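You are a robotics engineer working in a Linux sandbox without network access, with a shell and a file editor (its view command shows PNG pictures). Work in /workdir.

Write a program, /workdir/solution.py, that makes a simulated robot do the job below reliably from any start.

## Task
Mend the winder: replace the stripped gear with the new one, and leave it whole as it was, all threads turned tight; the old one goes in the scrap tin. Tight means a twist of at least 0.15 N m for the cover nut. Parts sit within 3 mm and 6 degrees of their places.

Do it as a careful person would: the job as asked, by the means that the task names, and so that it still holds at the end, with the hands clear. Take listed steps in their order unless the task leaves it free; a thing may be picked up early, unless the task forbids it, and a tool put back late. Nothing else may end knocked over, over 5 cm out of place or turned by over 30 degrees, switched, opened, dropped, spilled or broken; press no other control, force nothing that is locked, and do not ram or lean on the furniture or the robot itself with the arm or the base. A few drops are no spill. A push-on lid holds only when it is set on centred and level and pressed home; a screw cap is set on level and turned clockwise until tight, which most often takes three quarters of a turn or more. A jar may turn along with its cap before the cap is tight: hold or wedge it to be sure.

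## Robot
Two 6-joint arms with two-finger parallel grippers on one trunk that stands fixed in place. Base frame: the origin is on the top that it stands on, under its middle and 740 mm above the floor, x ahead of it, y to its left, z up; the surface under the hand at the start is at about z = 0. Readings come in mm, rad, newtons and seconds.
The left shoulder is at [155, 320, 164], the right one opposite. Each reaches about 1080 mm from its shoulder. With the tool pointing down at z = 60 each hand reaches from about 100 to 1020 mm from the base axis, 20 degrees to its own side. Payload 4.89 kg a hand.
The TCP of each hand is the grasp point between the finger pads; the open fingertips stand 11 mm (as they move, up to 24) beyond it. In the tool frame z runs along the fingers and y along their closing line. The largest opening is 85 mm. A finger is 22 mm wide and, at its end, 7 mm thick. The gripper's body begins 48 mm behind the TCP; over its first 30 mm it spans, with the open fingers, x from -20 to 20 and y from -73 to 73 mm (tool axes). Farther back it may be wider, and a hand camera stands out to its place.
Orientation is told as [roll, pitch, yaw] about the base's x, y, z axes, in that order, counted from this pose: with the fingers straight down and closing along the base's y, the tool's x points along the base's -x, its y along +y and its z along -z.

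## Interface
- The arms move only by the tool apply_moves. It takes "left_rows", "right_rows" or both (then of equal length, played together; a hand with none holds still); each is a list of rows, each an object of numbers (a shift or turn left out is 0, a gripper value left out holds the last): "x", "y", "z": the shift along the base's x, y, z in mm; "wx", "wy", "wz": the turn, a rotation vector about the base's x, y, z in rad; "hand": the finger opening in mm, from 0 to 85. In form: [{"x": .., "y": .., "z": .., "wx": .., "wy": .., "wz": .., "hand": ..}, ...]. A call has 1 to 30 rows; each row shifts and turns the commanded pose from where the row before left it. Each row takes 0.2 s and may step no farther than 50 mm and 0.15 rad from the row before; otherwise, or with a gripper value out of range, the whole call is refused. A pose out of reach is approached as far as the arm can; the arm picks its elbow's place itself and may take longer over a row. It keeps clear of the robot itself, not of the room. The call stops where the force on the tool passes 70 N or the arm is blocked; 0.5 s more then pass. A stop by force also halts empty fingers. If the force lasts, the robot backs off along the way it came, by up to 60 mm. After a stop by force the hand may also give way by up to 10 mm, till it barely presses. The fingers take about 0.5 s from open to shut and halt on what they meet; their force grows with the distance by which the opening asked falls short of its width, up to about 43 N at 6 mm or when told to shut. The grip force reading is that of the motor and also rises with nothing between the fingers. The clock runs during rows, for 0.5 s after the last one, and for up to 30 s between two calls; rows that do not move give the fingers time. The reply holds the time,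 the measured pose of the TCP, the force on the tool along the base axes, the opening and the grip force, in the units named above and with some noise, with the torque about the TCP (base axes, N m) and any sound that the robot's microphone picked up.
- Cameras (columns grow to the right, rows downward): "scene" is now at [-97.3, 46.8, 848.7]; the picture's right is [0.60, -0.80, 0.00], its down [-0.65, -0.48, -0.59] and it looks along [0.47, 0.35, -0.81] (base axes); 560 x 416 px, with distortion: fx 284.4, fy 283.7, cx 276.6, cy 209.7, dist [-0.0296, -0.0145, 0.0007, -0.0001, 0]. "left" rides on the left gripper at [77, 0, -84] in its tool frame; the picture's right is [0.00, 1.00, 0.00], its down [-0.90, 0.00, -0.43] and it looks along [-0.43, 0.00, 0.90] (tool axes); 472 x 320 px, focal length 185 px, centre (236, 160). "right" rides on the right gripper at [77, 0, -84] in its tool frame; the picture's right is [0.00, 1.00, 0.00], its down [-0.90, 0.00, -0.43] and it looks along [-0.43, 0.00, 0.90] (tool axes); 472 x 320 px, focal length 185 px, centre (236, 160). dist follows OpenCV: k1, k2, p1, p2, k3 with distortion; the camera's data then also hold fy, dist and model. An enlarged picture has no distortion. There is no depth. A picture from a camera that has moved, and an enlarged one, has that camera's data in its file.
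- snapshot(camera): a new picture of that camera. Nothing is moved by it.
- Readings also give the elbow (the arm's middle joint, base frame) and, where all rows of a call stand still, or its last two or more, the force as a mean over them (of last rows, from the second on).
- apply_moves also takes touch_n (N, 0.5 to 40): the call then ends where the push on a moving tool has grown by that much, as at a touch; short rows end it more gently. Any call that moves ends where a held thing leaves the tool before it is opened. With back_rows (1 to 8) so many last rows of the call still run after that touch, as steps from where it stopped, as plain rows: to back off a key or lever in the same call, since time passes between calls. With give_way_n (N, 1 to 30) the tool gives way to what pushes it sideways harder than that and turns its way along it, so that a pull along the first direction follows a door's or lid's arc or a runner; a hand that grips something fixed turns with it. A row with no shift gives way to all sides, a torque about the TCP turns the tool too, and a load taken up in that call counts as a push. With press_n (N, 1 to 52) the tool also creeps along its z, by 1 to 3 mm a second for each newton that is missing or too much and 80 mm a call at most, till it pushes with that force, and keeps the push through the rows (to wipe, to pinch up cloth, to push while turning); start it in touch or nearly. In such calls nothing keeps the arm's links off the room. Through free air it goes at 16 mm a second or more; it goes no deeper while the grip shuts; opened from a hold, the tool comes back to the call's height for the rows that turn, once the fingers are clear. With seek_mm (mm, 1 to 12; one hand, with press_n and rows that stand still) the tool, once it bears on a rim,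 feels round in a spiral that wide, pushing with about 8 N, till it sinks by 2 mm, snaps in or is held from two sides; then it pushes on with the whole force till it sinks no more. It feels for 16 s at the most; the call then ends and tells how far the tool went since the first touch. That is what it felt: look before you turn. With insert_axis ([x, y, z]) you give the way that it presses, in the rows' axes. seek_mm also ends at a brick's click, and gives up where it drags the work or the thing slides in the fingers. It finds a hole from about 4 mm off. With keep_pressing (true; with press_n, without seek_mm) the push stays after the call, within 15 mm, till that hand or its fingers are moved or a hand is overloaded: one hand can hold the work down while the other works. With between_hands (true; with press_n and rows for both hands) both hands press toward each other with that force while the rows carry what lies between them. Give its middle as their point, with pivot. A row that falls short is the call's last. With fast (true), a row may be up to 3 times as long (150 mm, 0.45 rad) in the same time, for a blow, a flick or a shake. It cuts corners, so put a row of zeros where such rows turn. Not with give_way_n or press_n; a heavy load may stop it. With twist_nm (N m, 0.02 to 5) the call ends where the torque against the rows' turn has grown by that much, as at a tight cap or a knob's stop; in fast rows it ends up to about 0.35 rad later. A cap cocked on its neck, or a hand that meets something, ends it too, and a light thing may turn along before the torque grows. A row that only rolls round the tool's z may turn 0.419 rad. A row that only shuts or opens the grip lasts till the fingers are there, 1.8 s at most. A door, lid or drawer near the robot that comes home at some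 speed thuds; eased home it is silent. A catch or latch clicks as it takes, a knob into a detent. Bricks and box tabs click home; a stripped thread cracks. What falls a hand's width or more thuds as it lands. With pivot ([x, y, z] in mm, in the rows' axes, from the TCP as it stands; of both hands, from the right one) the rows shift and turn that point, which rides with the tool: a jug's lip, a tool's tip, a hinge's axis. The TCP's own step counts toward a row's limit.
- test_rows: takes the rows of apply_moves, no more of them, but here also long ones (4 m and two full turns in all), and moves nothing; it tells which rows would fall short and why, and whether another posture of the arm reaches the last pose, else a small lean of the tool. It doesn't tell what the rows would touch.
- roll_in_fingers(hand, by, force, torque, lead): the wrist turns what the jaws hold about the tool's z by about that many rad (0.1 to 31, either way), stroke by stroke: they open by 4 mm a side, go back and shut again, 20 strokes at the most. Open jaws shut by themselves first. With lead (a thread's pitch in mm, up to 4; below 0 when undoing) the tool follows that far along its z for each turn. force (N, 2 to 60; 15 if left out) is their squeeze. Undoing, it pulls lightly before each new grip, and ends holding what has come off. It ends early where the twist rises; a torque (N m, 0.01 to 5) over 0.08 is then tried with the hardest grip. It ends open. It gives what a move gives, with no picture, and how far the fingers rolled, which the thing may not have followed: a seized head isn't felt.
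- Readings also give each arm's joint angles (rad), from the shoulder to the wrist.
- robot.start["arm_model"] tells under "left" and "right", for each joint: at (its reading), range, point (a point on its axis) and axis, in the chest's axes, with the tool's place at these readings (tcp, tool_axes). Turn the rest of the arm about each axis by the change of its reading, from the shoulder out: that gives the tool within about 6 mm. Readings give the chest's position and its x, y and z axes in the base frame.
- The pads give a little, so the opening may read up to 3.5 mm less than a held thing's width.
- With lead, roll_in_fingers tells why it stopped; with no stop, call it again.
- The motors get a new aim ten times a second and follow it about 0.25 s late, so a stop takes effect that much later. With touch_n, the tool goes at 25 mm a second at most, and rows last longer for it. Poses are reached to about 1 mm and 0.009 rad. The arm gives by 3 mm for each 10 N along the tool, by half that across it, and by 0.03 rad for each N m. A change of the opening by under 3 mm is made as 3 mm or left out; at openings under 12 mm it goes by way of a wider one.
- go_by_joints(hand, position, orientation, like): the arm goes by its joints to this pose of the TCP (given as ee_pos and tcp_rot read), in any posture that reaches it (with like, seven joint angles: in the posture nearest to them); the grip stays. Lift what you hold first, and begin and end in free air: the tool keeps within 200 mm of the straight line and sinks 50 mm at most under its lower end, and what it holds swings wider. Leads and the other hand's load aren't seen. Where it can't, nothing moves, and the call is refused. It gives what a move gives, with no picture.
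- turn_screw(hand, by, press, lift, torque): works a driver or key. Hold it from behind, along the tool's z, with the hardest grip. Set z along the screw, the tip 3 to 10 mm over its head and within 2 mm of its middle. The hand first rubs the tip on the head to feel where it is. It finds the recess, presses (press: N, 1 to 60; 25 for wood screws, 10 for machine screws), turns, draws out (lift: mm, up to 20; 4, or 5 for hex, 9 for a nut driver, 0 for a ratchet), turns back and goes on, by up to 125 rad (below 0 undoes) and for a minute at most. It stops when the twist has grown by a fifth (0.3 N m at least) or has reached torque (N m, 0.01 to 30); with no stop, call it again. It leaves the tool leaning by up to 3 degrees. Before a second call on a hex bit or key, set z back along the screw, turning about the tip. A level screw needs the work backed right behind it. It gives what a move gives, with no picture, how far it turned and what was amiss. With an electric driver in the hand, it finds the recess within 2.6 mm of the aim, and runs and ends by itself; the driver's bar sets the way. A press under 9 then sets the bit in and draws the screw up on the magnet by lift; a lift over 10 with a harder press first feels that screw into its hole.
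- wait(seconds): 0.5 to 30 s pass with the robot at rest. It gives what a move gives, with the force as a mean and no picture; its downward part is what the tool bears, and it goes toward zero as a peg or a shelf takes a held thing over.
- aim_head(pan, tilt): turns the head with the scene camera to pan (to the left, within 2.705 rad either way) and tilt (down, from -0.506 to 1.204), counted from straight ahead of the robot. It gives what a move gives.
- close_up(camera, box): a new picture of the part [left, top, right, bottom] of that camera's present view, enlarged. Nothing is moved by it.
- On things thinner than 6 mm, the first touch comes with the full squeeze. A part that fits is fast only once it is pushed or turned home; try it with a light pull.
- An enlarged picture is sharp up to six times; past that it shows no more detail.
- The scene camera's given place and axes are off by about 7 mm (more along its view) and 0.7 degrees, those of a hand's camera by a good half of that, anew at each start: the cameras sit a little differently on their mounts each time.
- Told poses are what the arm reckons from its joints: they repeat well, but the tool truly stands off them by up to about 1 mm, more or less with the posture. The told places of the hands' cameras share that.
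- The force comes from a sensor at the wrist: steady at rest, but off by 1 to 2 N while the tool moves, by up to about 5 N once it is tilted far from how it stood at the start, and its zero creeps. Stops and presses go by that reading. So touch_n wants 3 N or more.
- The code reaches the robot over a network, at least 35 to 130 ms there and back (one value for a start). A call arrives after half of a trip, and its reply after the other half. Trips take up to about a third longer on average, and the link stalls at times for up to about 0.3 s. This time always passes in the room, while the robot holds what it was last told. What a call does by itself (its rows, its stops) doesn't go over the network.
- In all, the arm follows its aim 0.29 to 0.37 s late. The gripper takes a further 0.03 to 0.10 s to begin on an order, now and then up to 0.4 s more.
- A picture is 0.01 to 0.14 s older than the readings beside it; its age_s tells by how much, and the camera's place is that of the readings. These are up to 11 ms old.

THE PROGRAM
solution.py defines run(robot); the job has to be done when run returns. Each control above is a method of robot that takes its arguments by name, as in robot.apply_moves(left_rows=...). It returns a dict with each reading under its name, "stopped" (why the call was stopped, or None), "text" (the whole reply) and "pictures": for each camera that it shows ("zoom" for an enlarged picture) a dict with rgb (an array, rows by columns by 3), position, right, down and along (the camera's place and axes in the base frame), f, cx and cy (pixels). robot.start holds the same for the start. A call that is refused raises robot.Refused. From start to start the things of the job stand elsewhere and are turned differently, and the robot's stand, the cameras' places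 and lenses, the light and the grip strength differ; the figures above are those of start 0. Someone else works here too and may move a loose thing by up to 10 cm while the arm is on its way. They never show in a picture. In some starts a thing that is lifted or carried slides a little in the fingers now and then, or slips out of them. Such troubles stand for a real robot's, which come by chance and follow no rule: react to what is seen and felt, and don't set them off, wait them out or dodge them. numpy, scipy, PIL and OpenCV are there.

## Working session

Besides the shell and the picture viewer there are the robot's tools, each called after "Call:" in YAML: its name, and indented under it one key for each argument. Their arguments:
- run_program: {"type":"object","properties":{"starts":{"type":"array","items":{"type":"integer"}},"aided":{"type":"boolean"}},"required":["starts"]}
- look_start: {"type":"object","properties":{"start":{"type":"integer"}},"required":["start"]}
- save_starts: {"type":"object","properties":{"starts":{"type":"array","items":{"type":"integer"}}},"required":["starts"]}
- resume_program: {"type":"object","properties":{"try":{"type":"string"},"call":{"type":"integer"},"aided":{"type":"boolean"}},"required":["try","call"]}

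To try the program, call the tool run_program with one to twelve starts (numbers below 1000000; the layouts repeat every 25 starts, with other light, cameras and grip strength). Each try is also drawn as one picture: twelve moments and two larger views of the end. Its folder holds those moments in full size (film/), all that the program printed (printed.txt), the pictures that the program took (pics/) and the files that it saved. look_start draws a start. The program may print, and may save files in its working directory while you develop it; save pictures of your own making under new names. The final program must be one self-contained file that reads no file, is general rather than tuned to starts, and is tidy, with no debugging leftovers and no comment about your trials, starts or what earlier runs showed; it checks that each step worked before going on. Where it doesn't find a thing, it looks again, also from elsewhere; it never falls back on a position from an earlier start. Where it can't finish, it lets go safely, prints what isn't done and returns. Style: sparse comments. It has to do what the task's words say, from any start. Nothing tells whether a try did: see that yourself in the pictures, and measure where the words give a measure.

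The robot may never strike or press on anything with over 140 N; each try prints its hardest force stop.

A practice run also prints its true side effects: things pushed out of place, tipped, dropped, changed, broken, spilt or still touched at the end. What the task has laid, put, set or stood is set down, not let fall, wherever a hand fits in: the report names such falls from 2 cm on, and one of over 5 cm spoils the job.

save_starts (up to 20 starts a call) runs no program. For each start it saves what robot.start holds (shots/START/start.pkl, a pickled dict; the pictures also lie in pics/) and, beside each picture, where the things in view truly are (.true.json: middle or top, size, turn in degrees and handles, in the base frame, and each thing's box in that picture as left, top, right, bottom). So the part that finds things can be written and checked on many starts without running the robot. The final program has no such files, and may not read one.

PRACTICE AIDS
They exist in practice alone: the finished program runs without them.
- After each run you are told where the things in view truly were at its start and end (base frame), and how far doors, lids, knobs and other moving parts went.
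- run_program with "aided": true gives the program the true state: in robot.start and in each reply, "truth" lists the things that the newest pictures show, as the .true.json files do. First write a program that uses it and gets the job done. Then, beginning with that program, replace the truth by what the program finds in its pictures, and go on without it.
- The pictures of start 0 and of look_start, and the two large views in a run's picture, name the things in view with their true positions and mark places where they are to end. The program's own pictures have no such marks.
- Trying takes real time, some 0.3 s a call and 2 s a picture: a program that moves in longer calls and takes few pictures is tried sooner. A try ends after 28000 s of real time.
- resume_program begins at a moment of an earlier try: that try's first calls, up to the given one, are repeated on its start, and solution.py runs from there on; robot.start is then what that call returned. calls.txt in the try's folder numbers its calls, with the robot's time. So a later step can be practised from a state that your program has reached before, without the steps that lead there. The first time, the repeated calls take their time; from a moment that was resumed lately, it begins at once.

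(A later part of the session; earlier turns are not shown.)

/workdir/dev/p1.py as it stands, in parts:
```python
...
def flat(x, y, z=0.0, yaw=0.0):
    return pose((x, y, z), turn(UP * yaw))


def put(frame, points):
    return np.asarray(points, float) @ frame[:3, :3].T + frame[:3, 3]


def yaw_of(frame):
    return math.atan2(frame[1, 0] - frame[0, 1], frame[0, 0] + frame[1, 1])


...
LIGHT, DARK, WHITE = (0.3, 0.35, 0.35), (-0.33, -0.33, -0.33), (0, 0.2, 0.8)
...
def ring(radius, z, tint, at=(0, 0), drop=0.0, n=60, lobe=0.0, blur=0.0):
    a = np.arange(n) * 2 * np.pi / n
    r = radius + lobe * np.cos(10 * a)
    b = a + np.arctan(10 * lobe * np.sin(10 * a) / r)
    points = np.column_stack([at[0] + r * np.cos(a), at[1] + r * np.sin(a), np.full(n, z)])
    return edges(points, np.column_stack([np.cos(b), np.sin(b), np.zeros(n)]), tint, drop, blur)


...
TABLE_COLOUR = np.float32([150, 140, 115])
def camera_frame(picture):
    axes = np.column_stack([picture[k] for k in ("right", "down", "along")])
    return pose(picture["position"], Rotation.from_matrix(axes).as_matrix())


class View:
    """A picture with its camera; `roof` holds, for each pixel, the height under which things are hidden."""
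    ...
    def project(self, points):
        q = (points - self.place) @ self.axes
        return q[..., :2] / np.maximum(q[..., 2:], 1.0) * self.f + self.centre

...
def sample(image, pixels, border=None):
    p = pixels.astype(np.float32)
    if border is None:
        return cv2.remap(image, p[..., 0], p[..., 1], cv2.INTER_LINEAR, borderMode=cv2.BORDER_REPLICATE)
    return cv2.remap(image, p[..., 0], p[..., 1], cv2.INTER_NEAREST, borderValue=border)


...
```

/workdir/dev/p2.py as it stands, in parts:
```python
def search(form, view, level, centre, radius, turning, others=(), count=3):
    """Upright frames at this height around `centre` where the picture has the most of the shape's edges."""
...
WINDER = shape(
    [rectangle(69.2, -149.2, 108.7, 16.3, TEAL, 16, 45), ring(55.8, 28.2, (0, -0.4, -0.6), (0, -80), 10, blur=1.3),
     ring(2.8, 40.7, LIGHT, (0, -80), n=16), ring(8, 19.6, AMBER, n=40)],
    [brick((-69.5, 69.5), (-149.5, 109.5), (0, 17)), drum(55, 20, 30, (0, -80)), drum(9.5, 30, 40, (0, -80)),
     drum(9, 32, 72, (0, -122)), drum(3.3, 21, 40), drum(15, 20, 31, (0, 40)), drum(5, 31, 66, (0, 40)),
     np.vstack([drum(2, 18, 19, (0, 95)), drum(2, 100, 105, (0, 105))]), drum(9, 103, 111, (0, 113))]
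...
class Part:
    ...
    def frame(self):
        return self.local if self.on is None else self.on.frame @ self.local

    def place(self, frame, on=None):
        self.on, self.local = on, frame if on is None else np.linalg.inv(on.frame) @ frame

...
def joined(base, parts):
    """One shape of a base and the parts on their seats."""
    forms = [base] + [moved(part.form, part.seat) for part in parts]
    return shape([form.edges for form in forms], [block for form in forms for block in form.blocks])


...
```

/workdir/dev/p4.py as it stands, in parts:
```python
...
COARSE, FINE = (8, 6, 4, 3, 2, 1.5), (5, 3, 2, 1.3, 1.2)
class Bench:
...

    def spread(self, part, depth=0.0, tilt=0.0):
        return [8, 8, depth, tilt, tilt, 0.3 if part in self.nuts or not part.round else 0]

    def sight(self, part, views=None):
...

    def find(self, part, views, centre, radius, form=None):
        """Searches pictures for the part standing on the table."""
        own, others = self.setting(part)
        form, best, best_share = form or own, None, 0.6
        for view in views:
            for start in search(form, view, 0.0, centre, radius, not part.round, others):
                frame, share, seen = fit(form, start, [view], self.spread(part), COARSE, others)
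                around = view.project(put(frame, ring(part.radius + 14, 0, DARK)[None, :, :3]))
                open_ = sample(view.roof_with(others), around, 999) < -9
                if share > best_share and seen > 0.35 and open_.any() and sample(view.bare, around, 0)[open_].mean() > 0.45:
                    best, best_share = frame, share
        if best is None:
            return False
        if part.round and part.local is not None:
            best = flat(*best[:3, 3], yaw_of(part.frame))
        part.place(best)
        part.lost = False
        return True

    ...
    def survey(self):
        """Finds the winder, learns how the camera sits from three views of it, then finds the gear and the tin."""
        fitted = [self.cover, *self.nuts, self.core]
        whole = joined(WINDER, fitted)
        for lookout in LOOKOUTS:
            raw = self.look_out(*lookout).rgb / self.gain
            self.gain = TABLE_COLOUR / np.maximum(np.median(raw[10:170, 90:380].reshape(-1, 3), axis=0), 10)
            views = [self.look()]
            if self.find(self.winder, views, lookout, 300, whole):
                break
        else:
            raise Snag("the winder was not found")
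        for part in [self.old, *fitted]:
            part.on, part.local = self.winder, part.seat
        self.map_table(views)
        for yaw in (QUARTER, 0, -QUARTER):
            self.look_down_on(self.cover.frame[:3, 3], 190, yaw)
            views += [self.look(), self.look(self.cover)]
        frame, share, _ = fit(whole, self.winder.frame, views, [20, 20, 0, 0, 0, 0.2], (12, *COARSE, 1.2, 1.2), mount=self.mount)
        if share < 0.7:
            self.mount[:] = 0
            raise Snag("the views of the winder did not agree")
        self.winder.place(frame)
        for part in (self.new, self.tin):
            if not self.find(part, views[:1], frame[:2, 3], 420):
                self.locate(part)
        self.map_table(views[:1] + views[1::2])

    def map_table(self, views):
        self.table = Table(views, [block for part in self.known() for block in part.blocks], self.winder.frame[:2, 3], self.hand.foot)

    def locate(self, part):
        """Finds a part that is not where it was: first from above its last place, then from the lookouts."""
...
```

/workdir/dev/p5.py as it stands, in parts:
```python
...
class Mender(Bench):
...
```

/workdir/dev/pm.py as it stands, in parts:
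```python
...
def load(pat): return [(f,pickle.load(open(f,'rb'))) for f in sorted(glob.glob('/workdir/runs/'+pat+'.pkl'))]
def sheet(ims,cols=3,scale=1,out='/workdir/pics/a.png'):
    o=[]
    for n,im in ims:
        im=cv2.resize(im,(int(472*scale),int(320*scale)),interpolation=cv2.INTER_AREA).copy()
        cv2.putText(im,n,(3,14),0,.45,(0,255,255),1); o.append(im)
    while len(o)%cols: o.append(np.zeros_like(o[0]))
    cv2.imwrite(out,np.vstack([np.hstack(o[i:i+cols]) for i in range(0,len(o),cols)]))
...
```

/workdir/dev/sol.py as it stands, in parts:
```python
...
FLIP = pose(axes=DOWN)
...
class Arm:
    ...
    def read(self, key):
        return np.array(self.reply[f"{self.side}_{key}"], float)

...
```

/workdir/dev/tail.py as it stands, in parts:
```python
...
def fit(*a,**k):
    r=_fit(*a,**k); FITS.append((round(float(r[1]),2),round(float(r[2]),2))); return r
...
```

```bash
cd /workdir && cat dev/tail.py dev/build.py dev/t6.py dev/dv.py dev/pm.py; ls runs | tail -30; nproc
```

```text
import pickle, time, traceback
np.set_printoptions(precision=2,suppress=True,linewidth=220)
LOG=open('log.txt','w'); ST=dict(truth=None,clock=0,n=0,calls=0,tests=0,t0=time.time())
def log(*a): print('%6.1f c%d'%(ST['clock'],ST['calls']),*a,file=LOG,flush=True)
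class Proxy:
    def __init__(s,r): s._r=r
    def __getattr__(s,k):
        f=getattr(s._r,k)
        if k in('start','Refused'): return f
        def g(**kw):
            r=f(**kw); ST['calls']+=1; ST['clock']=r.get('clock',ST['clock'])
            if r.get('truth') is not None and k in('snapshot','close_up'): ST['truth']=r['truth']
            if k in('snapshot','close_up'): ST['pic']=r['pictures']['zoom' if k=='close_up' else kw['camera']]
            if k=='test_rows':
                ST['tests']+=1
                if 'every row is in reach' not in r['text']: log('      test',r['text'][:130].replace('\n',' '))
            if k=='apply_moves':
                sd='left' if 'left_rows' in kw else 'right'; rows=kw[sd+'_rows']
                ex=[l[:150] for l in r['text'].split('\n') if not l.startswith(('left_','right_','clock','chest','head pan','left joints','right joints','stopped in'))]
                log('      mv',sd[0],len(rows),{a:b for a,b in kw.items() if 'rows' not in a} or '','p',r[sd+'_ee_pos'],r[sd+'_tcp_rot'],'F',r[sd+'_force'],'Mz',r[sd+'_moment'][2],'g',r[sd+'_finger_gap'],(r['stopped'] or '')[10:75],ex or '')
            return r
        return g
NAMES={'winder':('ball winder',(0,-14.5,55.5)),'scrap tin':('scrap tin',(0,0,12)),'stripped gear':('stripped gear',(0,0,11)),'new gear':('gear',(0,0,11)),'cover':('gear cover',(0,17.4,11.5)),'nut':('cover nut',(0,0,10)),'core':('winding core',(0,0,39))}
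def err(part):
    if part.local is None: return ''
    n,o=NAMES[part.name]; c=put(part.frame,o); out='at %s y%.0f t%.0f'%(part.frame[:3,3].round(1),np.degrees(yaw_of(part.frame)),np.degrees(tilt_of(part.frame)))
    ts=[t for t in ST['truth'] or [] if t['name']==n and 'centre' in t]
    if ts:
        t=min(ts,key=lambda t:np.linalg.norm(t['centre']-c)); out+=' ERR %s true y%.0f t%.0f'%((c-t['centre']).round(1),t['yaw']+90,t['tilt'])
    return out
_fit=fit; FITS=[]
def fit(*a,**k):
    r=_fit(*a,**k); FITS.append((round(float(r[1]),2),round(float(r[2]),2))); return r
def wrap(cls,name,depth):
    f=getattr(cls,name)
    def g(self,*a,**k):
        part=next((x for x in a if isinstance(x,Part)),None); del FITS[:]
        if depth<2: log('  '*depth+'>',name,part.name if part else '')
        before=part.local.copy() if name=='check_hold' else None
        r=f(self,*a,**k)
        log('  '*depth+'<',name,part.name if part else '',r if isinstance(r,(bool,np.bool_,list)) else '',err(part) if part else '',sorted(FITS)[::-1][:3] if depth==2 else '',
            '' if before is None else 'd %s %s'%((part.local-before)[:3,3],np.degrees(Rotation.from_matrix(part.local[:3,:3]@before[:3,:3].T).as_rotvec()).round(1)))
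        return r
    setattr(cls,name,g)
for n in('take','park','line_up','close_on','bring','offer','locate','pull_core','unscrew','tighten','sweep','regroup'): wrap(Mender,n,1)
for n in('sight','find','check_hold'): wrap(Mender,n,2)
_look=Mender.look
def look(self,part=None):
    v=_look(self,part); ST['n']+=1
    pickle.dump(dict(pic=ST['pic'],tool=v.tool,gap=v.gap,gain=self.gain,mount=self.mount.copy(),truth=ST['truth'],part=part and self.parts.index(part),held=self.hand.load and self.parts.index(self.hand.load),
        frames=[None if p.local is None or p.lost else p.frame for p in self.parts]),open('v%03d_%s.pkl'%(ST['n'],part.name.split()[0] if part else 'all'),'wb'))
    log('    view',ST['n']); return v
Mender.look=look
def state(m):
    return dict(mount=m.mount,gain=m.gain,table=m.table and m.table.__dict__,eye=m.eye,load=m.hand.load and m.parts.index(m.hand.load),parts=[(None if p.on is None else 'hand' if p.on is m.hand else m.parts.index(p.on),p.local,p.lost) for p in m.parts])
def restore(m,s):
    m.mount[:]=s['mount']; m.gain=s['gain']; m.eye=s['eye']; m.table=Table.__new__(Table); m.table.__dict__=s['table']; m.hand.load=s['load'] and m.parts[s['load']]
    for p,(on,l,lost) in zip(m.parts,s['parts']): p.on=None if on is None else m.hand if on=='hand' else m.parts[on]; p.local=l; p.lost=lost
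_att=Mender.attempt; _steps=Mender.steps
def attempt(self,step,*a):
    k=ST['step']=ST.get('step',OPT.get('first',0)-1)+1
    pickle.dump(state(self),open('state%d.pkl'%k,'wb'))
    log('STEP',k,step.__name__,'real %.0f'%(time.time()-ST['t0'])); r=_att(self,step,*a)
    if step.__name__=='survey':
        log('mount',np.degrees(self.mount[:3]),self.mount[3:],'gain',self.gain,FITS[-1:]); [log('   ',p.name,err(p)) for p in(self.winder,self.new,self.tin)]
    return r
Mender.attempt=attempt
def steps(self):
    if 'STATE' in globals(): restore(self,pickle.loads(STATE))
    return _steps(self)[OPT.get('first',0):OPT.get('last',99)]
Mender.steps=steps
_rg=Mender.regroup
def regroup(self,snag): log('SNAG',snag); return _rg(self,snag)
Mender.regroup=regroup
_run=run
def run(robot):
    ST['truth']=robot.start.get('truth')
    if 'left' not in robot.start.get('pictures',{}): robot.start['pictures']=robot.snapshot(camera='left')['pictures']
    try: _run(Proxy(robot))
    except Exception: traceback.print_exc(limit=-4); print(traceback.format_exc()[-900:])
    print('t',ST['clock'],'real %.0f'%(time.time()-ST['t0']),'tests',ST['tests'],'views',ST['n'])
import sys
src=''.join(open(f'/workdir/dev/p{i}.py').read() for i in range(1,6))
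open('/workdir/dev/sol.py','w').write(src)
if len(sys.argv)>1:
    src+='\nOPT=dict(%s)\n'%(','.join(sys.argv[2:]))+open('/workdir/dev/'+sys.argv[1]).read()
open('/workdir/solution.py','w').write(src)
compile(src,'solution.py','exec'); print(len(src.splitlines()),'lines')
from dv import *; import sol as M; from sol import *; import time
S={0:(310,250),1:(310,200),2:(260,250),4:(310,200)}
class R: pass
for s in S:
    r=R(); r.start=pickle.load(open(f'/workdir/shots/{s}/start.pkl','rb')); m=Mender(r)
    ps=[p for f,p in load(f'010_start{s}/v00[1-8]*')]
    g=TABLE_COLOUR/np.median(ps[0]['rgb'][10:170,90:380].reshape(-1,3),axis=0)
    V=[View(p,m.mount,camera_frame(p)@np.linalg.inv(m.eye)@FLIP,85,g) for p in ps]
    fitted=[m.cover,*m.nuts,m.core]; whole=joined(WINDER,fitted); t=time.time()
    print(m.find(m.winder,V[:1],(300,200,0),300,whole),m.winder.frame[:3,3],time.time()-t)
    for p in [m.old,*fitted]: p.on,p.local=m.winder,p.seat
    t=time.time(); f,sh,_=fit(whole,m.winder.frame,V[:1]+V[2:],[20,20,0,0,0,.2],(12,*COARSE,1.2,1.2),mount=m.mount); m.winder.place(f); print(' ',f[:3,3],np.degrees(yaw_of(f)),sh,m.mount[3:],time.time()-t)
    for p in(m.new,m.tin): t=time.time(); print(' ',m.find(p,V[:1],f[:2,3],420),p.local is not None and p.frame[:3,3],time.time()-t)
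    t=time.time(); m.map_table(V[:1]+V[2::2]); print('  table',len(m.table.points),time.time()-t)
    im=np.zeros((209,209,3),np.uint8); im[...,1]=np.minimum(m.table.room*4,255); c=((m.table.points[:,:2]-m.table.corner)/5).round().astype(int); im[c[:,0],c[:,1],2]=60+m.table.points[:,2]*.7
    m.hand.aim=m.core.frame
    for p,col in((m.core,(255,0,255)),(m.nuts[0],(255,255,255)),(m.nuts[1],(255,255,255)),(m.cover,(255,255,0))):
        m.hand.aim=p.frame; sp=m.parking(p); p.place(flat(*sp[0][1])); print('  park',sp[0],len(sp))
    for p in m.known():
        c=((put(p.frame,p.points)[:,:2]-m.table.corner)/5).round().astype(int); im[c[:,0],c[:,1]]=(255,120,0)
    cv2.imwrite(f'/tmp/m{s}.png',cv2.resize(im,None,fx=2,fy=2,interpolation=0))
cv2.imwrite('/workdir/pics/a.png',np.hstack([cv2.imread(f'/tmp/m{s}.png') for s in S]))
t=time.time(); c=m.gauge(m.hand,40); print(len(hand_points(40)),time.time()-t); t=time.time(); print([c(flat(310,200,z)) for z in range(40,200,20)],time.time()-t)
import sys; sys.path.insert(0,'/workdir/dev')
from pm import *
import numpy as np, cv2
from scipy.spatial.transform import Rotation
np.set_printoptions(precision=2,suppress=True,linewidth=200)
def mk(M,p,mount=np.zeros(6)):
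    v=M.View(p,mount,M.pose(p['tcp'],Rotation.from_euler('xyz',p['rpy']).as_matrix()@M.DOWN),float(p['gap'])); v.p=p; return v
def draw(M,v,items,reach=1.2,mask=True,others=()):
    im=cv2.resize(v.rgb[:,:,::-1].astype(np.uint8),None,fx=2,fy=2,interpolation=cv2.INTER_CUBIC)
    roof=v.roof_with([M.put(f,b) for m,f in items for b in m.blocks]+list(others))
    if mask:
        e=cv2.resize(roof,None,fx=2,fy=2,interpolation=cv2.INTER_NEAREST); im[cv2.dilate(e,np.ones((2,2)))-e>.5]=(255,0,255)
    for m,f in items:
        pts,sl,miss,w,us,_=M.match(m.edges,f,v,roof,reach)
        for u,o,s in zip(v.project(pts),(w>0)&(abs(miss)<.6*reach),us):
            if s: cv2.circle(im,(int((u[0]*2+.5)*16),int((u[1]*2+.5)*16)),24,(0,255,0) if o else (0,0,255),-1,cv2.LINE_AA,4)
    return im
def tr(p,name,near=None):
    ts=[t for t in p['truth'] if t['name']==name and 'centre' in t]
    if not ts: return None
    return ts[0] if near is None else min(ts,key=lambda t:np.linalg.norm(np.array(t['centre'])[:2]-near[:2]))
def dimfit(M,form,D0,inst,fixed=(),reaches=(4,3,2,2,1.5,1.5,1.2,1.2),sd=1.5):
    """inst: [frame, views, spread, others]"""
    keys=[k for k in D0 if k not in fixed]; D=dict(D0); n=len(inst); x=np.zeros(6*n+len(keys))
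    sig=np.maximum(np.r_[np.concatenate([i[2] for i in inst]),np.full(len(keys),sd)],1e-6)
    for reach in reaches:
        J=[];E=[];W=[];U=[]; F=form(D); Fs=[form(dict(D,**{k:D[k]+.01})) for k in keys]
        for i,(fr,views,_,oth) in enumerate(inst):
            for v in views:
                pts,sl,miss,w,us,_=M.match(F.edges,fr,v,v.roof_with([M.put(fr,b) for b in F.blocks]+list(oth)),reach); j=np.zeros((len(pts),len(x)))
                j[:,6*i:6*i+6]=np.hstack([sl@fr[:3,:3],np.cross(pts-fr[:3,3],sl)@fr[:3,:3]])
                for k,G in enumerate(Fs): j[:,6*n+k]=np.sum((M.outline(G.edges,fr,v)[0]-pts).clip(-.02,.02)*sl,1)*100
                J.append(j);E.append(miss);W.append(w);U.append(us)
        J,E,W,U=map(np.concatenate,(J,E,W,U)); st=np.zeros(len(x))
        for wd in (reach,reach/2,reach/3,reach/4):
            w=W/(1+((E-J@st)/wd)**2)**2/.5
            st=np.linalg.solve((J.T*w)@J+np.diag(sig**-2),(J.T*w)@E-x/sig**2)
        x+=st
        for i in range(n): inst[i][0]=inst[i][0]@M.pose(st[6*i:6*i+3],M.turn(st[6*i+3:6*i+6]))
        for k,key in enumerate(keys): D[key]+=st[6*n+k]
    r=E-J@st; print({k:round(float(v),2) for k,v in D.items()},'med %.2f found %.2f'%(np.median(abs(r[W>0])),((W>0)&(abs(r)<.7)).sum()/U.sum()))
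    return D
import sys,cv2,numpy as np,glob,pickle
def load(pat): return [(f,pickle.load(open(f,'rb'))) for f in sorted(glob.glob('/workdir/runs/'+pat+'.pkl'))]
def sheet(ims,cols=3,scale=1,out='/workdir/pics/a.png'):
    o=[]
    for n,im in ims:
        im=cv2.resize(im,(int(472*scale),int(320*scale)),interpolation=cv2.INTER_AREA).copy()
        cv2.putText(im,n,(3,14),0,.45,(0,255,255),1); o.append(im)
    while len(o)%cols: o.append(np.zeros_like(o[0]))
    cv2.imwrite(out,np.vstack([np.hstack(o[i:i+cols]) for i in range(0,len(o),cols)]))
def name(f): return f.split('/')[-2].split('_')[1][5:]+':'+f.split('/')[-1][1:-4]
if __name__=='__main__':
    d=sys.argv[1]; fs=[]
    for t in sys.argv[2].split(','): fs+=load(d+'/v*_'+t)
    sheet([(name(f),p['rgb'][:,:,::-1]) for f,p in fs],int(sys.argv[3]) if len(sys.argv)>3 else 3,float(sys.argv[4]) if len(sys.argv)>4 else 1,*sys.argv[5:6])
002_start1
004_start5
005_start5
006_start5
007_start5
008_start5
009_start0
009_start2
009_start5
010_start0
010_start1
010_start2
010_start4
011_start5
012_start24
013_start25
013_start26
013_start27
013_start28
013_start30
013_start32
013_start33
013_start34
013_start35
013_start36
013_start37
013_start38
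2
```

```bash
cd /workdir/dev && python3 build.py tail.py last=1 && cat > t7.py <<'E'
from dv import *; import sol as M; from sol import *; import time
class R: pass
ims=[]
for s in (0,1,2,4):
    r=R(); r.start=pickle.load(open(f'/workdir/shots/{s}/start.pkl','rb')); m=Mender(r)
    ps=[p for f,p in load(f'010_start{s}/v00[1-8]*')]
    g=TABLE_COLOUR/np.median(ps[0]['rgb'][10:170,90:380].reshape(-1,3),axis=0)
    V=[View(p,m.mount,camera_frame(p)@np.linalg.inv(m.eye)@FLIP,85,g) for p in ps]
    fitted=[m.cover,*m.nuts,m.core]; whole=joined(WINDER,fitted); v=V[0]
    print(g,v.place,v.tool[:3,3])
    for st in search(whole,v,0.,(300,200,0),300,True):
        f,sh,seen=fit(whole,st,[v],m.spread(m.winder),COARSE)
        around = v.project(put(f, ring(m.winder.radius + 14, 0, DARK)[None, :, :3])); op=sample(v.roof,around,999)<-9
        print(st[:3,3],yaw_of(st),f[:3,3],yaw_of(f),sh,seen,sample(v.bare,around,0)[op].mean())
    ims+=[('',np.clip(v.rgb,0,255).astype(np.uint8)[:,:,::-1]),('',np.dstack([v.bare*255]*3))]
sheet(ims,4,.8)
E
python3 t7.py
```

```text
1231 lines
[1.17 1.2  1.2 ] [212.2 249.4 414.4] [288.88 249.96 329.88]
[308. 248.   0.] 0.0 [310.05 247.15   0.  ] -0.0033532405870000948 0.5696969696969697 0.7011331444759207 1.0
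[320. 252.   0.] -0.08017148036335554 [310.14 247.2    0.  ] -0.0022298065953629334 0.5604838709677419 0.7025495750708215 1.0
[296. 244.   0.] 0.06141597848332902 [308.43 247.27  -0.  ] -0.0011643583890117775 0.5212121212121212 0.7011331444759207 1.0
[0.87 0.81 0.73] [212.1 199.9 414.8] [288.25 199.92 330.04]
[312. 200.   0.] -0.018755501880026306 [312.3  200.99  -0.  ] -0.00448890331259482 0.556910569105691 0.6968838526912181 0.9666666666666667
[300. 204.   0.] 0.06141597848332902 [312.28 201.    -0.  ] -0.004378743733435462 0.5589430894308943 0.6968838526912181 0.9666666666666667
[324. 204.   0.] -0.08017148036335554 [312.32 200.99   0.  ] -0.004502417447786801 0.5580448065173116 0.6954674220963173 0.9666666666666667
[1.12 1.14 1.16] [162.4 250.9 414.7] [239.07 250.67 330.06]
[260. 248.   0.] 0.0 [261.22 249.47   0.  ] 0.007051812748523792 0.943089430894309 0.6968838526912181 0.9166666666666666
[272. 252.   0.] -0.08017148036335554 [261.27 249.49   0.  ] 0.0067025855526701645 0.9390243902439024 0.6968838526912181 0.9166666666666666
[248. 252.   0.] 0.06141597848332902 [261.2 249.5   0. ] 0.007216481991578897 0.9410569105691057 0.6968838526912181 0.9166666666666666
[1.11 1.2  1.21] [212.8 199.3 414.1] [289.56 199.8  329.66]
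[308. 212.   0.] 0.0 [306.77 211.38   0.  ] 0.006121035405727461 0.7967479674796748 0.6968838526912181 0.95
[296. 208.   0.] 0.0 [306.72 211.38   0.  ] 0.006262099318543736 0.7947154471544715 0.6968838526912181 0.95
[320. 208.   0.] -0.08017148036335554 [306.84 211.38   0.  ] 0.0056281126230836465 0.8052738336713996 0.6983002832861189 0.95
```

```bash
cd /workdir/dev && python3 - <<'E'
s=open('p4.py').read()
s=s.replace('''    def spread(self, part, depth=0.0, tilt=0.0):
        return [8, 8, depth, tilt, tilt, 0.3 if part in self.nuts or not part.round else 0]
''','''    def spread(self, part, depth=0.0):
        return [8, 8, depth, depth / 500, depth / 500, 0.3 if part in self.nuts or not part.round else 0]
''')
s=s.replace('''    def find(self, part, views, centre, radius, form=None):''','''    def find(self, part, views, centre, radius, form=None, depth=0.0):''')
s=s.replace('''fit(form, start, [view], self.spread(part), COARSE, others)''','''fit(form, start, [view], self.spread(part, depth), COARSE, others)''')
s=s.replace('''        if part.round and part.local is not None:
            best = flat(*best[:3, 3], yaw_of(part.frame))
        part.place(best)
''','''        part.place(flat(*best[:2, 3], 0, yaw_of(part.frame if part.round and part.local is not None else best)))
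''')
s=s.replace("self.find(self.winder, views, lookout, 300, whole)","self.find(self.winder, views, lookout, 300, whole, 6.0)")
open('p4.py','w').write(s)
s=open('t6.py').read()
s=s.replace("300,whole)","300,whole,6.)")
open('t6.py','w').write(s)
E
python3 build.py tail.py last=1 && python3 t6.py
```

```text
1229 lines
True [310.88 247.83   0.  ] 0.6392369270324707
  [310.17 249.86   0.  ] 0.1322652372674461 0.9425703930861444 [ 4.04  1.38 -5.86] 0.6047616004943848
  True [364.07  34.48   0.  ] 0.11501550674438477
  False False 0.6742861270904541
  table 5811 0.11765003204345703
  park (np.float64(2.6484101319825952), array([130.17, 129.86])) 23
  park (np.float64(0.8600023419442774), array([450.17, 249.86])) 23
  park (np.float64(2.0979993941504906), array([450.17, 169.86])) 23
  park (np.float64(3.162277659676205), array([210.17, -50.14])) 16
True [312.82 201.3    0.  ] 0.4321157932281494
  [310.27 199.95   0.  ] 0.16390110343285977 0.9343575418994413 [-0.48 -1.77 -7.99] 0.4136812686920166
  True [453.47 129.03   0.  ] 0.07239007949829102
  True [314.71 505.65   0.  ] 0.47084784507751465
  table 4552 0.08330440521240234
  park (np.float64(2.234917298482342), array([450.27, 399.95])) 23
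  park (np.float64(0.8826031354036604), array([450.27, 219.95])) 23
  park (np.float64(1.047736851987624), array([170.27, 139.95])) 23
  park (np.float64(2.9999999998001243), array([ 310.27, -100.05])) 18
True [261.58 249.3    0.  ] 0.43698859214782715
  [260.33 249.76   0.  ] -0.08974272916556185 0.9457320520067835 [-2.56 -2.16 -2.27] 0.41234588623046875
  True [388.64 175.26   0.  ] 0.07219624519348145
  True [355.55 491.65   0.  ] 0.4598731994628906
  table 6241 0.08601784706115723
  park (np.float64(3.1999995705677318), array([260.33, -30.24])) 23
  park (np.float64(1.2059664483959747), array([400.33, 269.76])) 23
  park (np.float64(2.1068898427678993), array([140.33,  49.76])) 23
  park (np.float64(4.169054345258591), array([420.33, -90.24])) 13
True [306.83 211.41   0.  ] 0.4434375762939453
  [310.11 199.77   0.  ] 0.008358628902357201 0.945283556568823 [-4.7   1.28  1.55] 0.4147460460662842
  True [148.59 104.53   0.  ] 0.07186627388000488
  True [229.61 448.69   0.  ] 0.4878652095794678
  table 4989 0.0822598934173584
  park (np.float64(2.1633631393130655), array([430.11, 419.77])) 23
  park (np.float64(0.860000009163671), array([450.11, 199.77])) 23
  park (np.float64(2.0396222018402783), array([190.11, 159.77])) 23
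  park (np.float64(2.9999999990502806), array([ 310.11, -100.23])) 20
1656 0.02919912338256836
[np.float64(0.8006008930312302), np.float64(1.7064304172015454), np.float64(6.759130743472603), np.float64(15.04971283116434), 20, 20, 20, 20] 0.01092982292175293
```

View /workdir/pics/a.png

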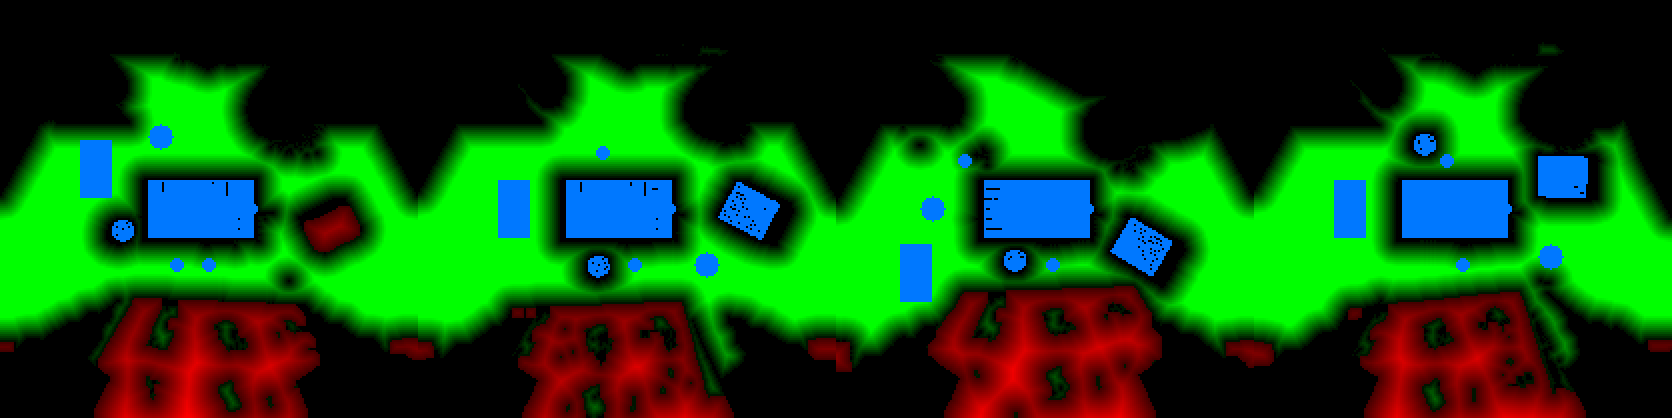

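```bash
cd /workdir/dev && python3 - <<'E'
s=open('p4.py').read()
s=s.replace('''        for part in (self.new, self.tin):
            if not self.find(part, views[:1], frame[:2, 3], 420):
                self.locate(part)
        self.map_table(views[:1] + views[1::2])
''','''        wide = views[:1] + views[1::2]
        for part in (self.new, self.tin):
            if not any(self.find(part, [view], frame[:2, 3], 420) for view in wide):
                self.locate(part)
        self.map_table(wide)
''')
open('p4.py','w').write(s)
E
python3 build.py tail.py last=2
```

```text
1230 lines
```

Call:
run_program:
  starts: [0,2,4,21,22,24]
  aided: true

```text
start 0: the program ran to its end; ended at 170 s after 140 calls; force stops 0; side effects: none; picture: runs/014_start0/film.png
truly, at the start (base frame, mm): crank wheel middle [310.0, 170.0, 46.0], turned -90.0 degrees; spindle pinion middle [310.0, 290.0, 43.0], turned -90.0 degrees; gear middle [363.0, 36.0, 11.0], turned 36.0 degrees; gear cover middle [310.0, 267.0, 55.0], turned -90.0 degrees; cover nut middle [256.0, 250.0, 58.0], turned -90.0 degrees; cover nut middle [364.0, 250.0, 58.0], turned -90.0 degrees; winding core middle [310.0, 290.0, 91.0], turned -90.0 degrees; stripped gear middle [310.0, 250.0, 31.0], turned -90.0 degrees; scrap tin top [346.0, 542.0, 4.0], turned -62.0 degrees; leaflet middle [632.0, 275.0, 133.0], turned -92.0 degrees; ball winder middle [310.0, 235.0, 55.0], turned -90.0 degrees; scrap tin middle [346.0, 542.0, 12.0], turned -62.0 degrees; practice yarn middle [690.0, 600.0, 44.0], turned -76.0 degrees; spares box middle [690.0, 790.0, 60.0], turned -86.0 degrees
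truly, at the end (base frame, mm): crank wheel middle [310.0, 170.0, 46.0], turned -90.0 degrees; gear middle [363.0, 36.0, 11.0], turned 36.0 degrees; gear cover middle [310.0, 267.0, 55.0], turned -90.0 degrees; cover nut middle [256.0, 250.0, 58.0], turned -90.0 degrees; cover nut middle [364.0, 250.0, 58.0], turned -90.0 degrees; winding core middle [449.0, 430.0, 39.0], turned -90.0 degrees; leaflet middle [632.0, 275.0, 133.0], turned -92.0 degrees; ball winder middle [310.0, 235.0, 55.0], turned -90.0 degrees; spares box middle [690.0, -320.0, 60.0], turned -93.0 degrees
Setback: the scrap tin was not found.
Setback: the right arm did not get where it was sent.
Setback: the right arm did not get where it was sent.
The winder is mended.
t 170.5 real 786 tests 14 views 29

start 2: the program ran to its end; ended at 183 s after 157 calls; force stops 0; side effects: none; picture: runs/014_start2/film.png
truly, at the start (base frame, mm): crank wheel middle [260.0, 170.0, 46.0], turned -90.0 degrees; gear middle [387.0, 176.0, 11.0], turned -85.0 degrees; gear cover middle [260.0, 267.0, 55.0], turned -90.0 degrees; cover nut middle [206.0, 250.0, 58.0], turned -90.0 degrees; cover nut middle [314.0, 250.0, 58.0], turned -90.0 degrees; winding core middle [260.0, 290.0, 91.0], turned -90.0 degrees; stripped gear middle [260.0, 250.0, 31.0], turned -90.0 degrees; scrap tin top [355.0, 493.0, 4.0], turned -121.0 degrees; scrap tin middle [355.0, 493.0, 12.0], turned -121.0 degrees; leaflet middle [553.0, 263.0, 133.0], turned -88.0 degrees; ball winder middle [260.0, 235.0, 55.0], turned -90.0 degrees; practice yarn middle [640.0, 600.0, 44.0], turned -76.0 degrees
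truly, at the end (base frame, mm): crank wheel middle [260.0, 170.0, 46.0], turned -90.0 degrees; gear middle [387.0, 176.0, 11.0], turned -85.0 degrees; gear cover middle [260.0, 267.0, 55.0], turned -90.0 degrees; cover nut middle [206.0, 250.0, 58.0], turned -90.0 degrees; cover nut middle [314.0, 250.0, 58.0], turned -90.0 degrees; winding core middle [260.0, 290.0, 91.0], turned -89.0 degrees; stripped gear middle [260.0, 250.0, 31.0], turned -90.0 degrees; ball winder middle [260.0, 235.0, 55.0], turned -90.0 degrees; scrap tin middle [355.0, 493.0, 12.0], turned -121.0 degrees; leaflet middle [553.0, 263.0, 133.0], turned -88.0 degrees
Setback: the right arm did not get where it was sent.
Setback: the right arm did not get where it was sent.
Setback: the right arm did not get where it was sent.
Setback: the right arm did not get where it was sent.
Setback: the right arm did not get where it was sent.
Setback: the right arm did not get where it was sent.
Stopped, because the right arm did not get where it was sent. Not done: take the core off.
t 182.7 real 785 tests 15 views 20

start 4: the program ran to its end; ended at 105 s after 91 calls; force stops 0; side effects: none; picture: runs/014_start4/film.png
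truly, at the start (base frame, mm): crank wheel middle [310.0, 120.0, 46.0], turned -90.0 degrees; gear middle [149.0, 106.0, 11.0], turned -179.0 degrees; gear cover middle [310.0, 217.0, 55.0], turned -90.0 degrees; cover nut middle [256.0, 200.0, 58.0], turned -90.0 degrees; cover nut middle [364.0, 200.0, 58.0], turned -90.0 degrees; winding core middle [310.0, 240.0, 91.0], turned -90.0 degrees; stripped gear middle [310.0, 200.0, 31.0], turned -90.0 degrees; scrap tin top [228.0, 450.0, 4.0], turned -91.0 degrees; leaflet middle [628.0, 140.0, 133.0], turned -84.0 degrees; ball winder middle [310.0, 185.0, 55.0], turned -90.0 degrees; scrap tin middle [228.0, 450.0, 12.0], turned -91.0 degrees; practice yarn middle [690.0, 550.0, 44.0], turned -76.0 degrees
truly, at the end (base frame, mm): crank wheel middle [310.0, 120.0, 46.0], turned -90.0 degrees; gear middle [149.0, 106.0, 11.0], turned -179.0 degrees; gear cover middle [310.0, 217.0, 55.0], turned -90.0 degrees; cover nut middle [256.0, 200.0, 58.0], turned -90.0 degrees; cover nut middle [364.0, 200.0, 58.0], turned -90.0 degrees; winding core middle [431.0, 420.0, 39.0], turned -90.0 degrees; scrap tin middle [228.0, 450.0, 12.0], turned -91.0 degrees; ball winder middle [310.0, 185.0, 55.0], turned -90.0 degrees; practice yarn middle [690.0, 550.0, 44.0], turned -76.0 degrees; leaflet middle [628.0, 140.0, 133.0], turned -84.0 degrees; spares box middle [690.0, -370.0, 60.0], turned -93.0 degrees; spares box middle [690.0, 740.0, 60.0], turned -86.0 degrees
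Setback: the right arm did not get where it was sent.
The winder is mended.
t 104.6 real 537 tests 9 views 14

start 21: the program ran to its end; ended at 202 s after 167 calls; force stops 0; side effects: none; picture: runs/014_start21/film.png
truly, at the start (base frame, mm): crank wheel middle [310.0, 70.0, 46.0], turned -90.0 degrees; spindle pinion middle [310.0, 190.0, 43.0], turned -90.0 degrees; gear middle [105.0, 27.0, 11.0], turned 99.0 degrees; gear cover middle [310.0, 168.0, 55.0], turned -90.0 degrees; cover nut middle [256.0, 150.0, 58.0], turned -90.0 degrees; cover nut middle [364.0, 150.0, 58.0], turned -90.0 degrees; winding core middle [310.0, 190.0, 91.0], turned -90.0 degrees; stripped gear middle [310.0, 150.0, 31.0], turned -90.0 degrees; scrap tin top [292.0, 409.0, 4.0], turned -113.0 degrees; leaflet middle [576.0, 190.0, 133.0], turned -76.0 degrees; ball winder middle [310.0, 135.0, 55.0], turned -90.0 degrees; scrap tin middle [292.0, 409.0, 12.0], turned -113.0 degrees; practice yarn middle [690.0, 500.0, 44.0], turned -76.0 degrees; spares box middle [690.0, 690.0, 60.0], turned -86.0 degrees
truly, at the end (base frame, mm): crank wheel middle [310.0, 70.0, 46.0], turned -90.0 degrees; gear middle [105.0, 27.0, 11.0], turned 99.0 degrees; gear cover middle [310.0, 168.0, 55.0], turned -90.0 degrees; cover nut middle [256.0, 150.0, 58.0], turned -90.0 degrees; cover nut middle [364.0, 150.0, 58.0], turned -90.0 degrees; winding core middle [150.0, 129.0, 39.0], turned -90.0 degrees; stripped gear middle [310.0, 150.0, 31.0], turned -90.0 degrees; scrap tin top [292.0, 409.0, 4.0], turned -113.0 degrees; ball winder middle [310.0, 135.0, 55.0], turned -90.0 degrees; scrap tin middle [292.0, 409.0, 12.0], turned -113.0 degrees;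 spares box middle [690.0, -420.0, 60.0], turned -93.0 degrees; leaflet middle [576.0, 190.0, 133.0], turned -76.0 degrees
Setback: the right arm did not get where it was sent.
Setback: the right arm did not get where it was sent.
Setback: the right arm did not get where it was sent.
Setback: the right arm did not get where it was sent.
The winder is mended.
t 202.2 real 923 tests 15 views 24

start 22: the program ran to its end; ended at 180 s after 160 calls; force stops 0; side effects: none; picture: runs/014_start22/film.png
truly, at the start (base frame, mm): crank wheel middle [310.0, 120.0, 46.0], turned -90.0 degrees; spindle pinion middle [310.0, 240.0, 43.0], turned -90.0 degrees; gear middle [457.0, 154.0, 11.0], turned -12.0 degrees; gear cover middle [310.0, 217.0, 55.0], turned -90.0 degrees; cover nut middle [256.0, 200.0, 58.0], turned -90.0 degrees; cover nut middle [364.0, 200.0, 58.0], turned -90.0 degrees; winding core middle [310.0, 240.0, 91.0], turned -90.0 degrees; stripped gear middle [310.0, 200.0, 31.0], turned -90.0 degrees; scrap tin top [275.0, 458.0, 4.0], turned -86.0 degrees; leaflet middle [627.0, 81.0, 133.0], turned -93.0 degrees; scrap tin middle [275.0, 458.0, 12.0], turned -86.0 degrees; ball winder middle [310.0, 185.0, 55.0], turned -90.0 degrees; practice yarn middle [690.0, 550.0, 44.0], turned -76.0 degrees
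truly, at the end (base frame, mm): crank wheel middle [310.0, 120.0, 46.0], turned -90.0 degrees; gear middle [457.0, 154.0, 11.0], turned -12.0 degrees; gear cover middle [310.0, 217.0, 55.0], turned -90.0 degrees; cover nut middle [256.0, 200.0, 58.0], turned -90.0 degrees; cover nut middle [364.0, 200.0, 58.0], turned -90.0 degrees; winding core middle [310.0, 240.0, 91.0], turned -89.0 degrees; stripped gear middle [310.0, 200.0, 31.0], turned -90.0 degrees; scrap tin top [275.0, 458.0, 4.0], turned -86.0 degrees; ball winder middle [310.0, 185.0, 55.0], turned -90.0 degrees; scrap tin middle [275.0, 458.0, 12.0], turned -86.0 degrees; leaflet middle [627.0, 81.0, 133.0], turned -93.0 degrees
Setback: the right arm did not get where it was sent.
Setback: the right arm did not get where it was sent.
Setback: the right arm did not get where it was sent.
Setback: the right arm did not get where it was sent.
Setback: the right arm did not get where it was sent.
Setback: the right arm did not get where it was sent.
Stopped, because the right arm did not get where it was sent. Not done: take the core off.
t 179.9 real 798 tests 15 views 20

start 24: the program ran to its end; ended at 203 s after 177 calls; force stops 0; side effects: none; picture: runs/014_start24/film.png
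truly, at the start (base frame, mm): crank wheel middle [310.0, 120.0, 46.0], turned -90.0 degrees; spindle pinion middle [310.0, 240.0, 43.0], turned -90.0 degrees; gear middle [82.0, 195.0, 11.0], turned -124.0 degrees; gear cover middle [310.0, 218.0, 55.0], turned -90.0 degrees; cover nut middle [256.0, 200.0, 58.0], turned -90.0 degrees; cover nut middle [364.0, 200.0, 58.0], turned -90.0 degrees; winding core middle [310.0, 240.0, 91.0], turned -90.0 degrees; stripped gear middle [310.0, 200.0, 31.0], turned -90.0 degrees; scrap tin top [326.0, 523.0, 4.0], turned -89.0 degrees; scrap tin middle [326.0, 523.0, 12.0], turned -89.0 degrees; ball winder middle [310.0, 185.0, 55.0], turned -90.0 degrees; practice yarn middle [690.0, 550.0, 44.0], turned -76.0 degrees; leaflet middle [635.0, 214.0, 133.0], turned -89.0 degrees; spares box middle [690.0, 740.0, 60.0], turned -86.0 degrees
truly, at the end (base frame, mm): crank wheel middle [310.0, 120.0, 46.0], turned -90.0 degrees; gear middle [82.0, 195.0, 11.0], turned -124.0 degrees; gear cover middle [310.0, 218.0, 55.0], turned -90.0 degrees; cover nut middle [256.0, 200.0, 58.0], turned -90.0 degrees; cover nut middle [364.0, 200.0, 58.0], turned -90.0 degrees; winding core middle [450.0, 380.0, 39.0], turned -89.0 degrees; stripped gear middle [310.0, 200.0, 31.0], turned -90.0 degrees; scrap tin top [326.0, 523.0, 4.0], turned -89.0 degrees; leaflet middle [635.0, 214.0, 133.0], turned -89.0 degrees; scrap tin middle [326.0, 523.0, 12.0], turned -89.0 degrees; ball winder middle [310.0, 185.0, 55.0], turned -90.0 degrees; practice yarn middle [690.0, 550.0, 44.0], turned -76.0 degrees; spares box middle [690.0, -370.0, 60.0], turned -93.0 degrees
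Setback: the right arm did not get where it was sent.
Setback: the right arm did not get where it was sent.
Setback: the right arm did not get where it was sent.
Setback: the right arm did not get where it was sent.
The winder is mended.
t 203.2 real 857 tests 15 views 24
```

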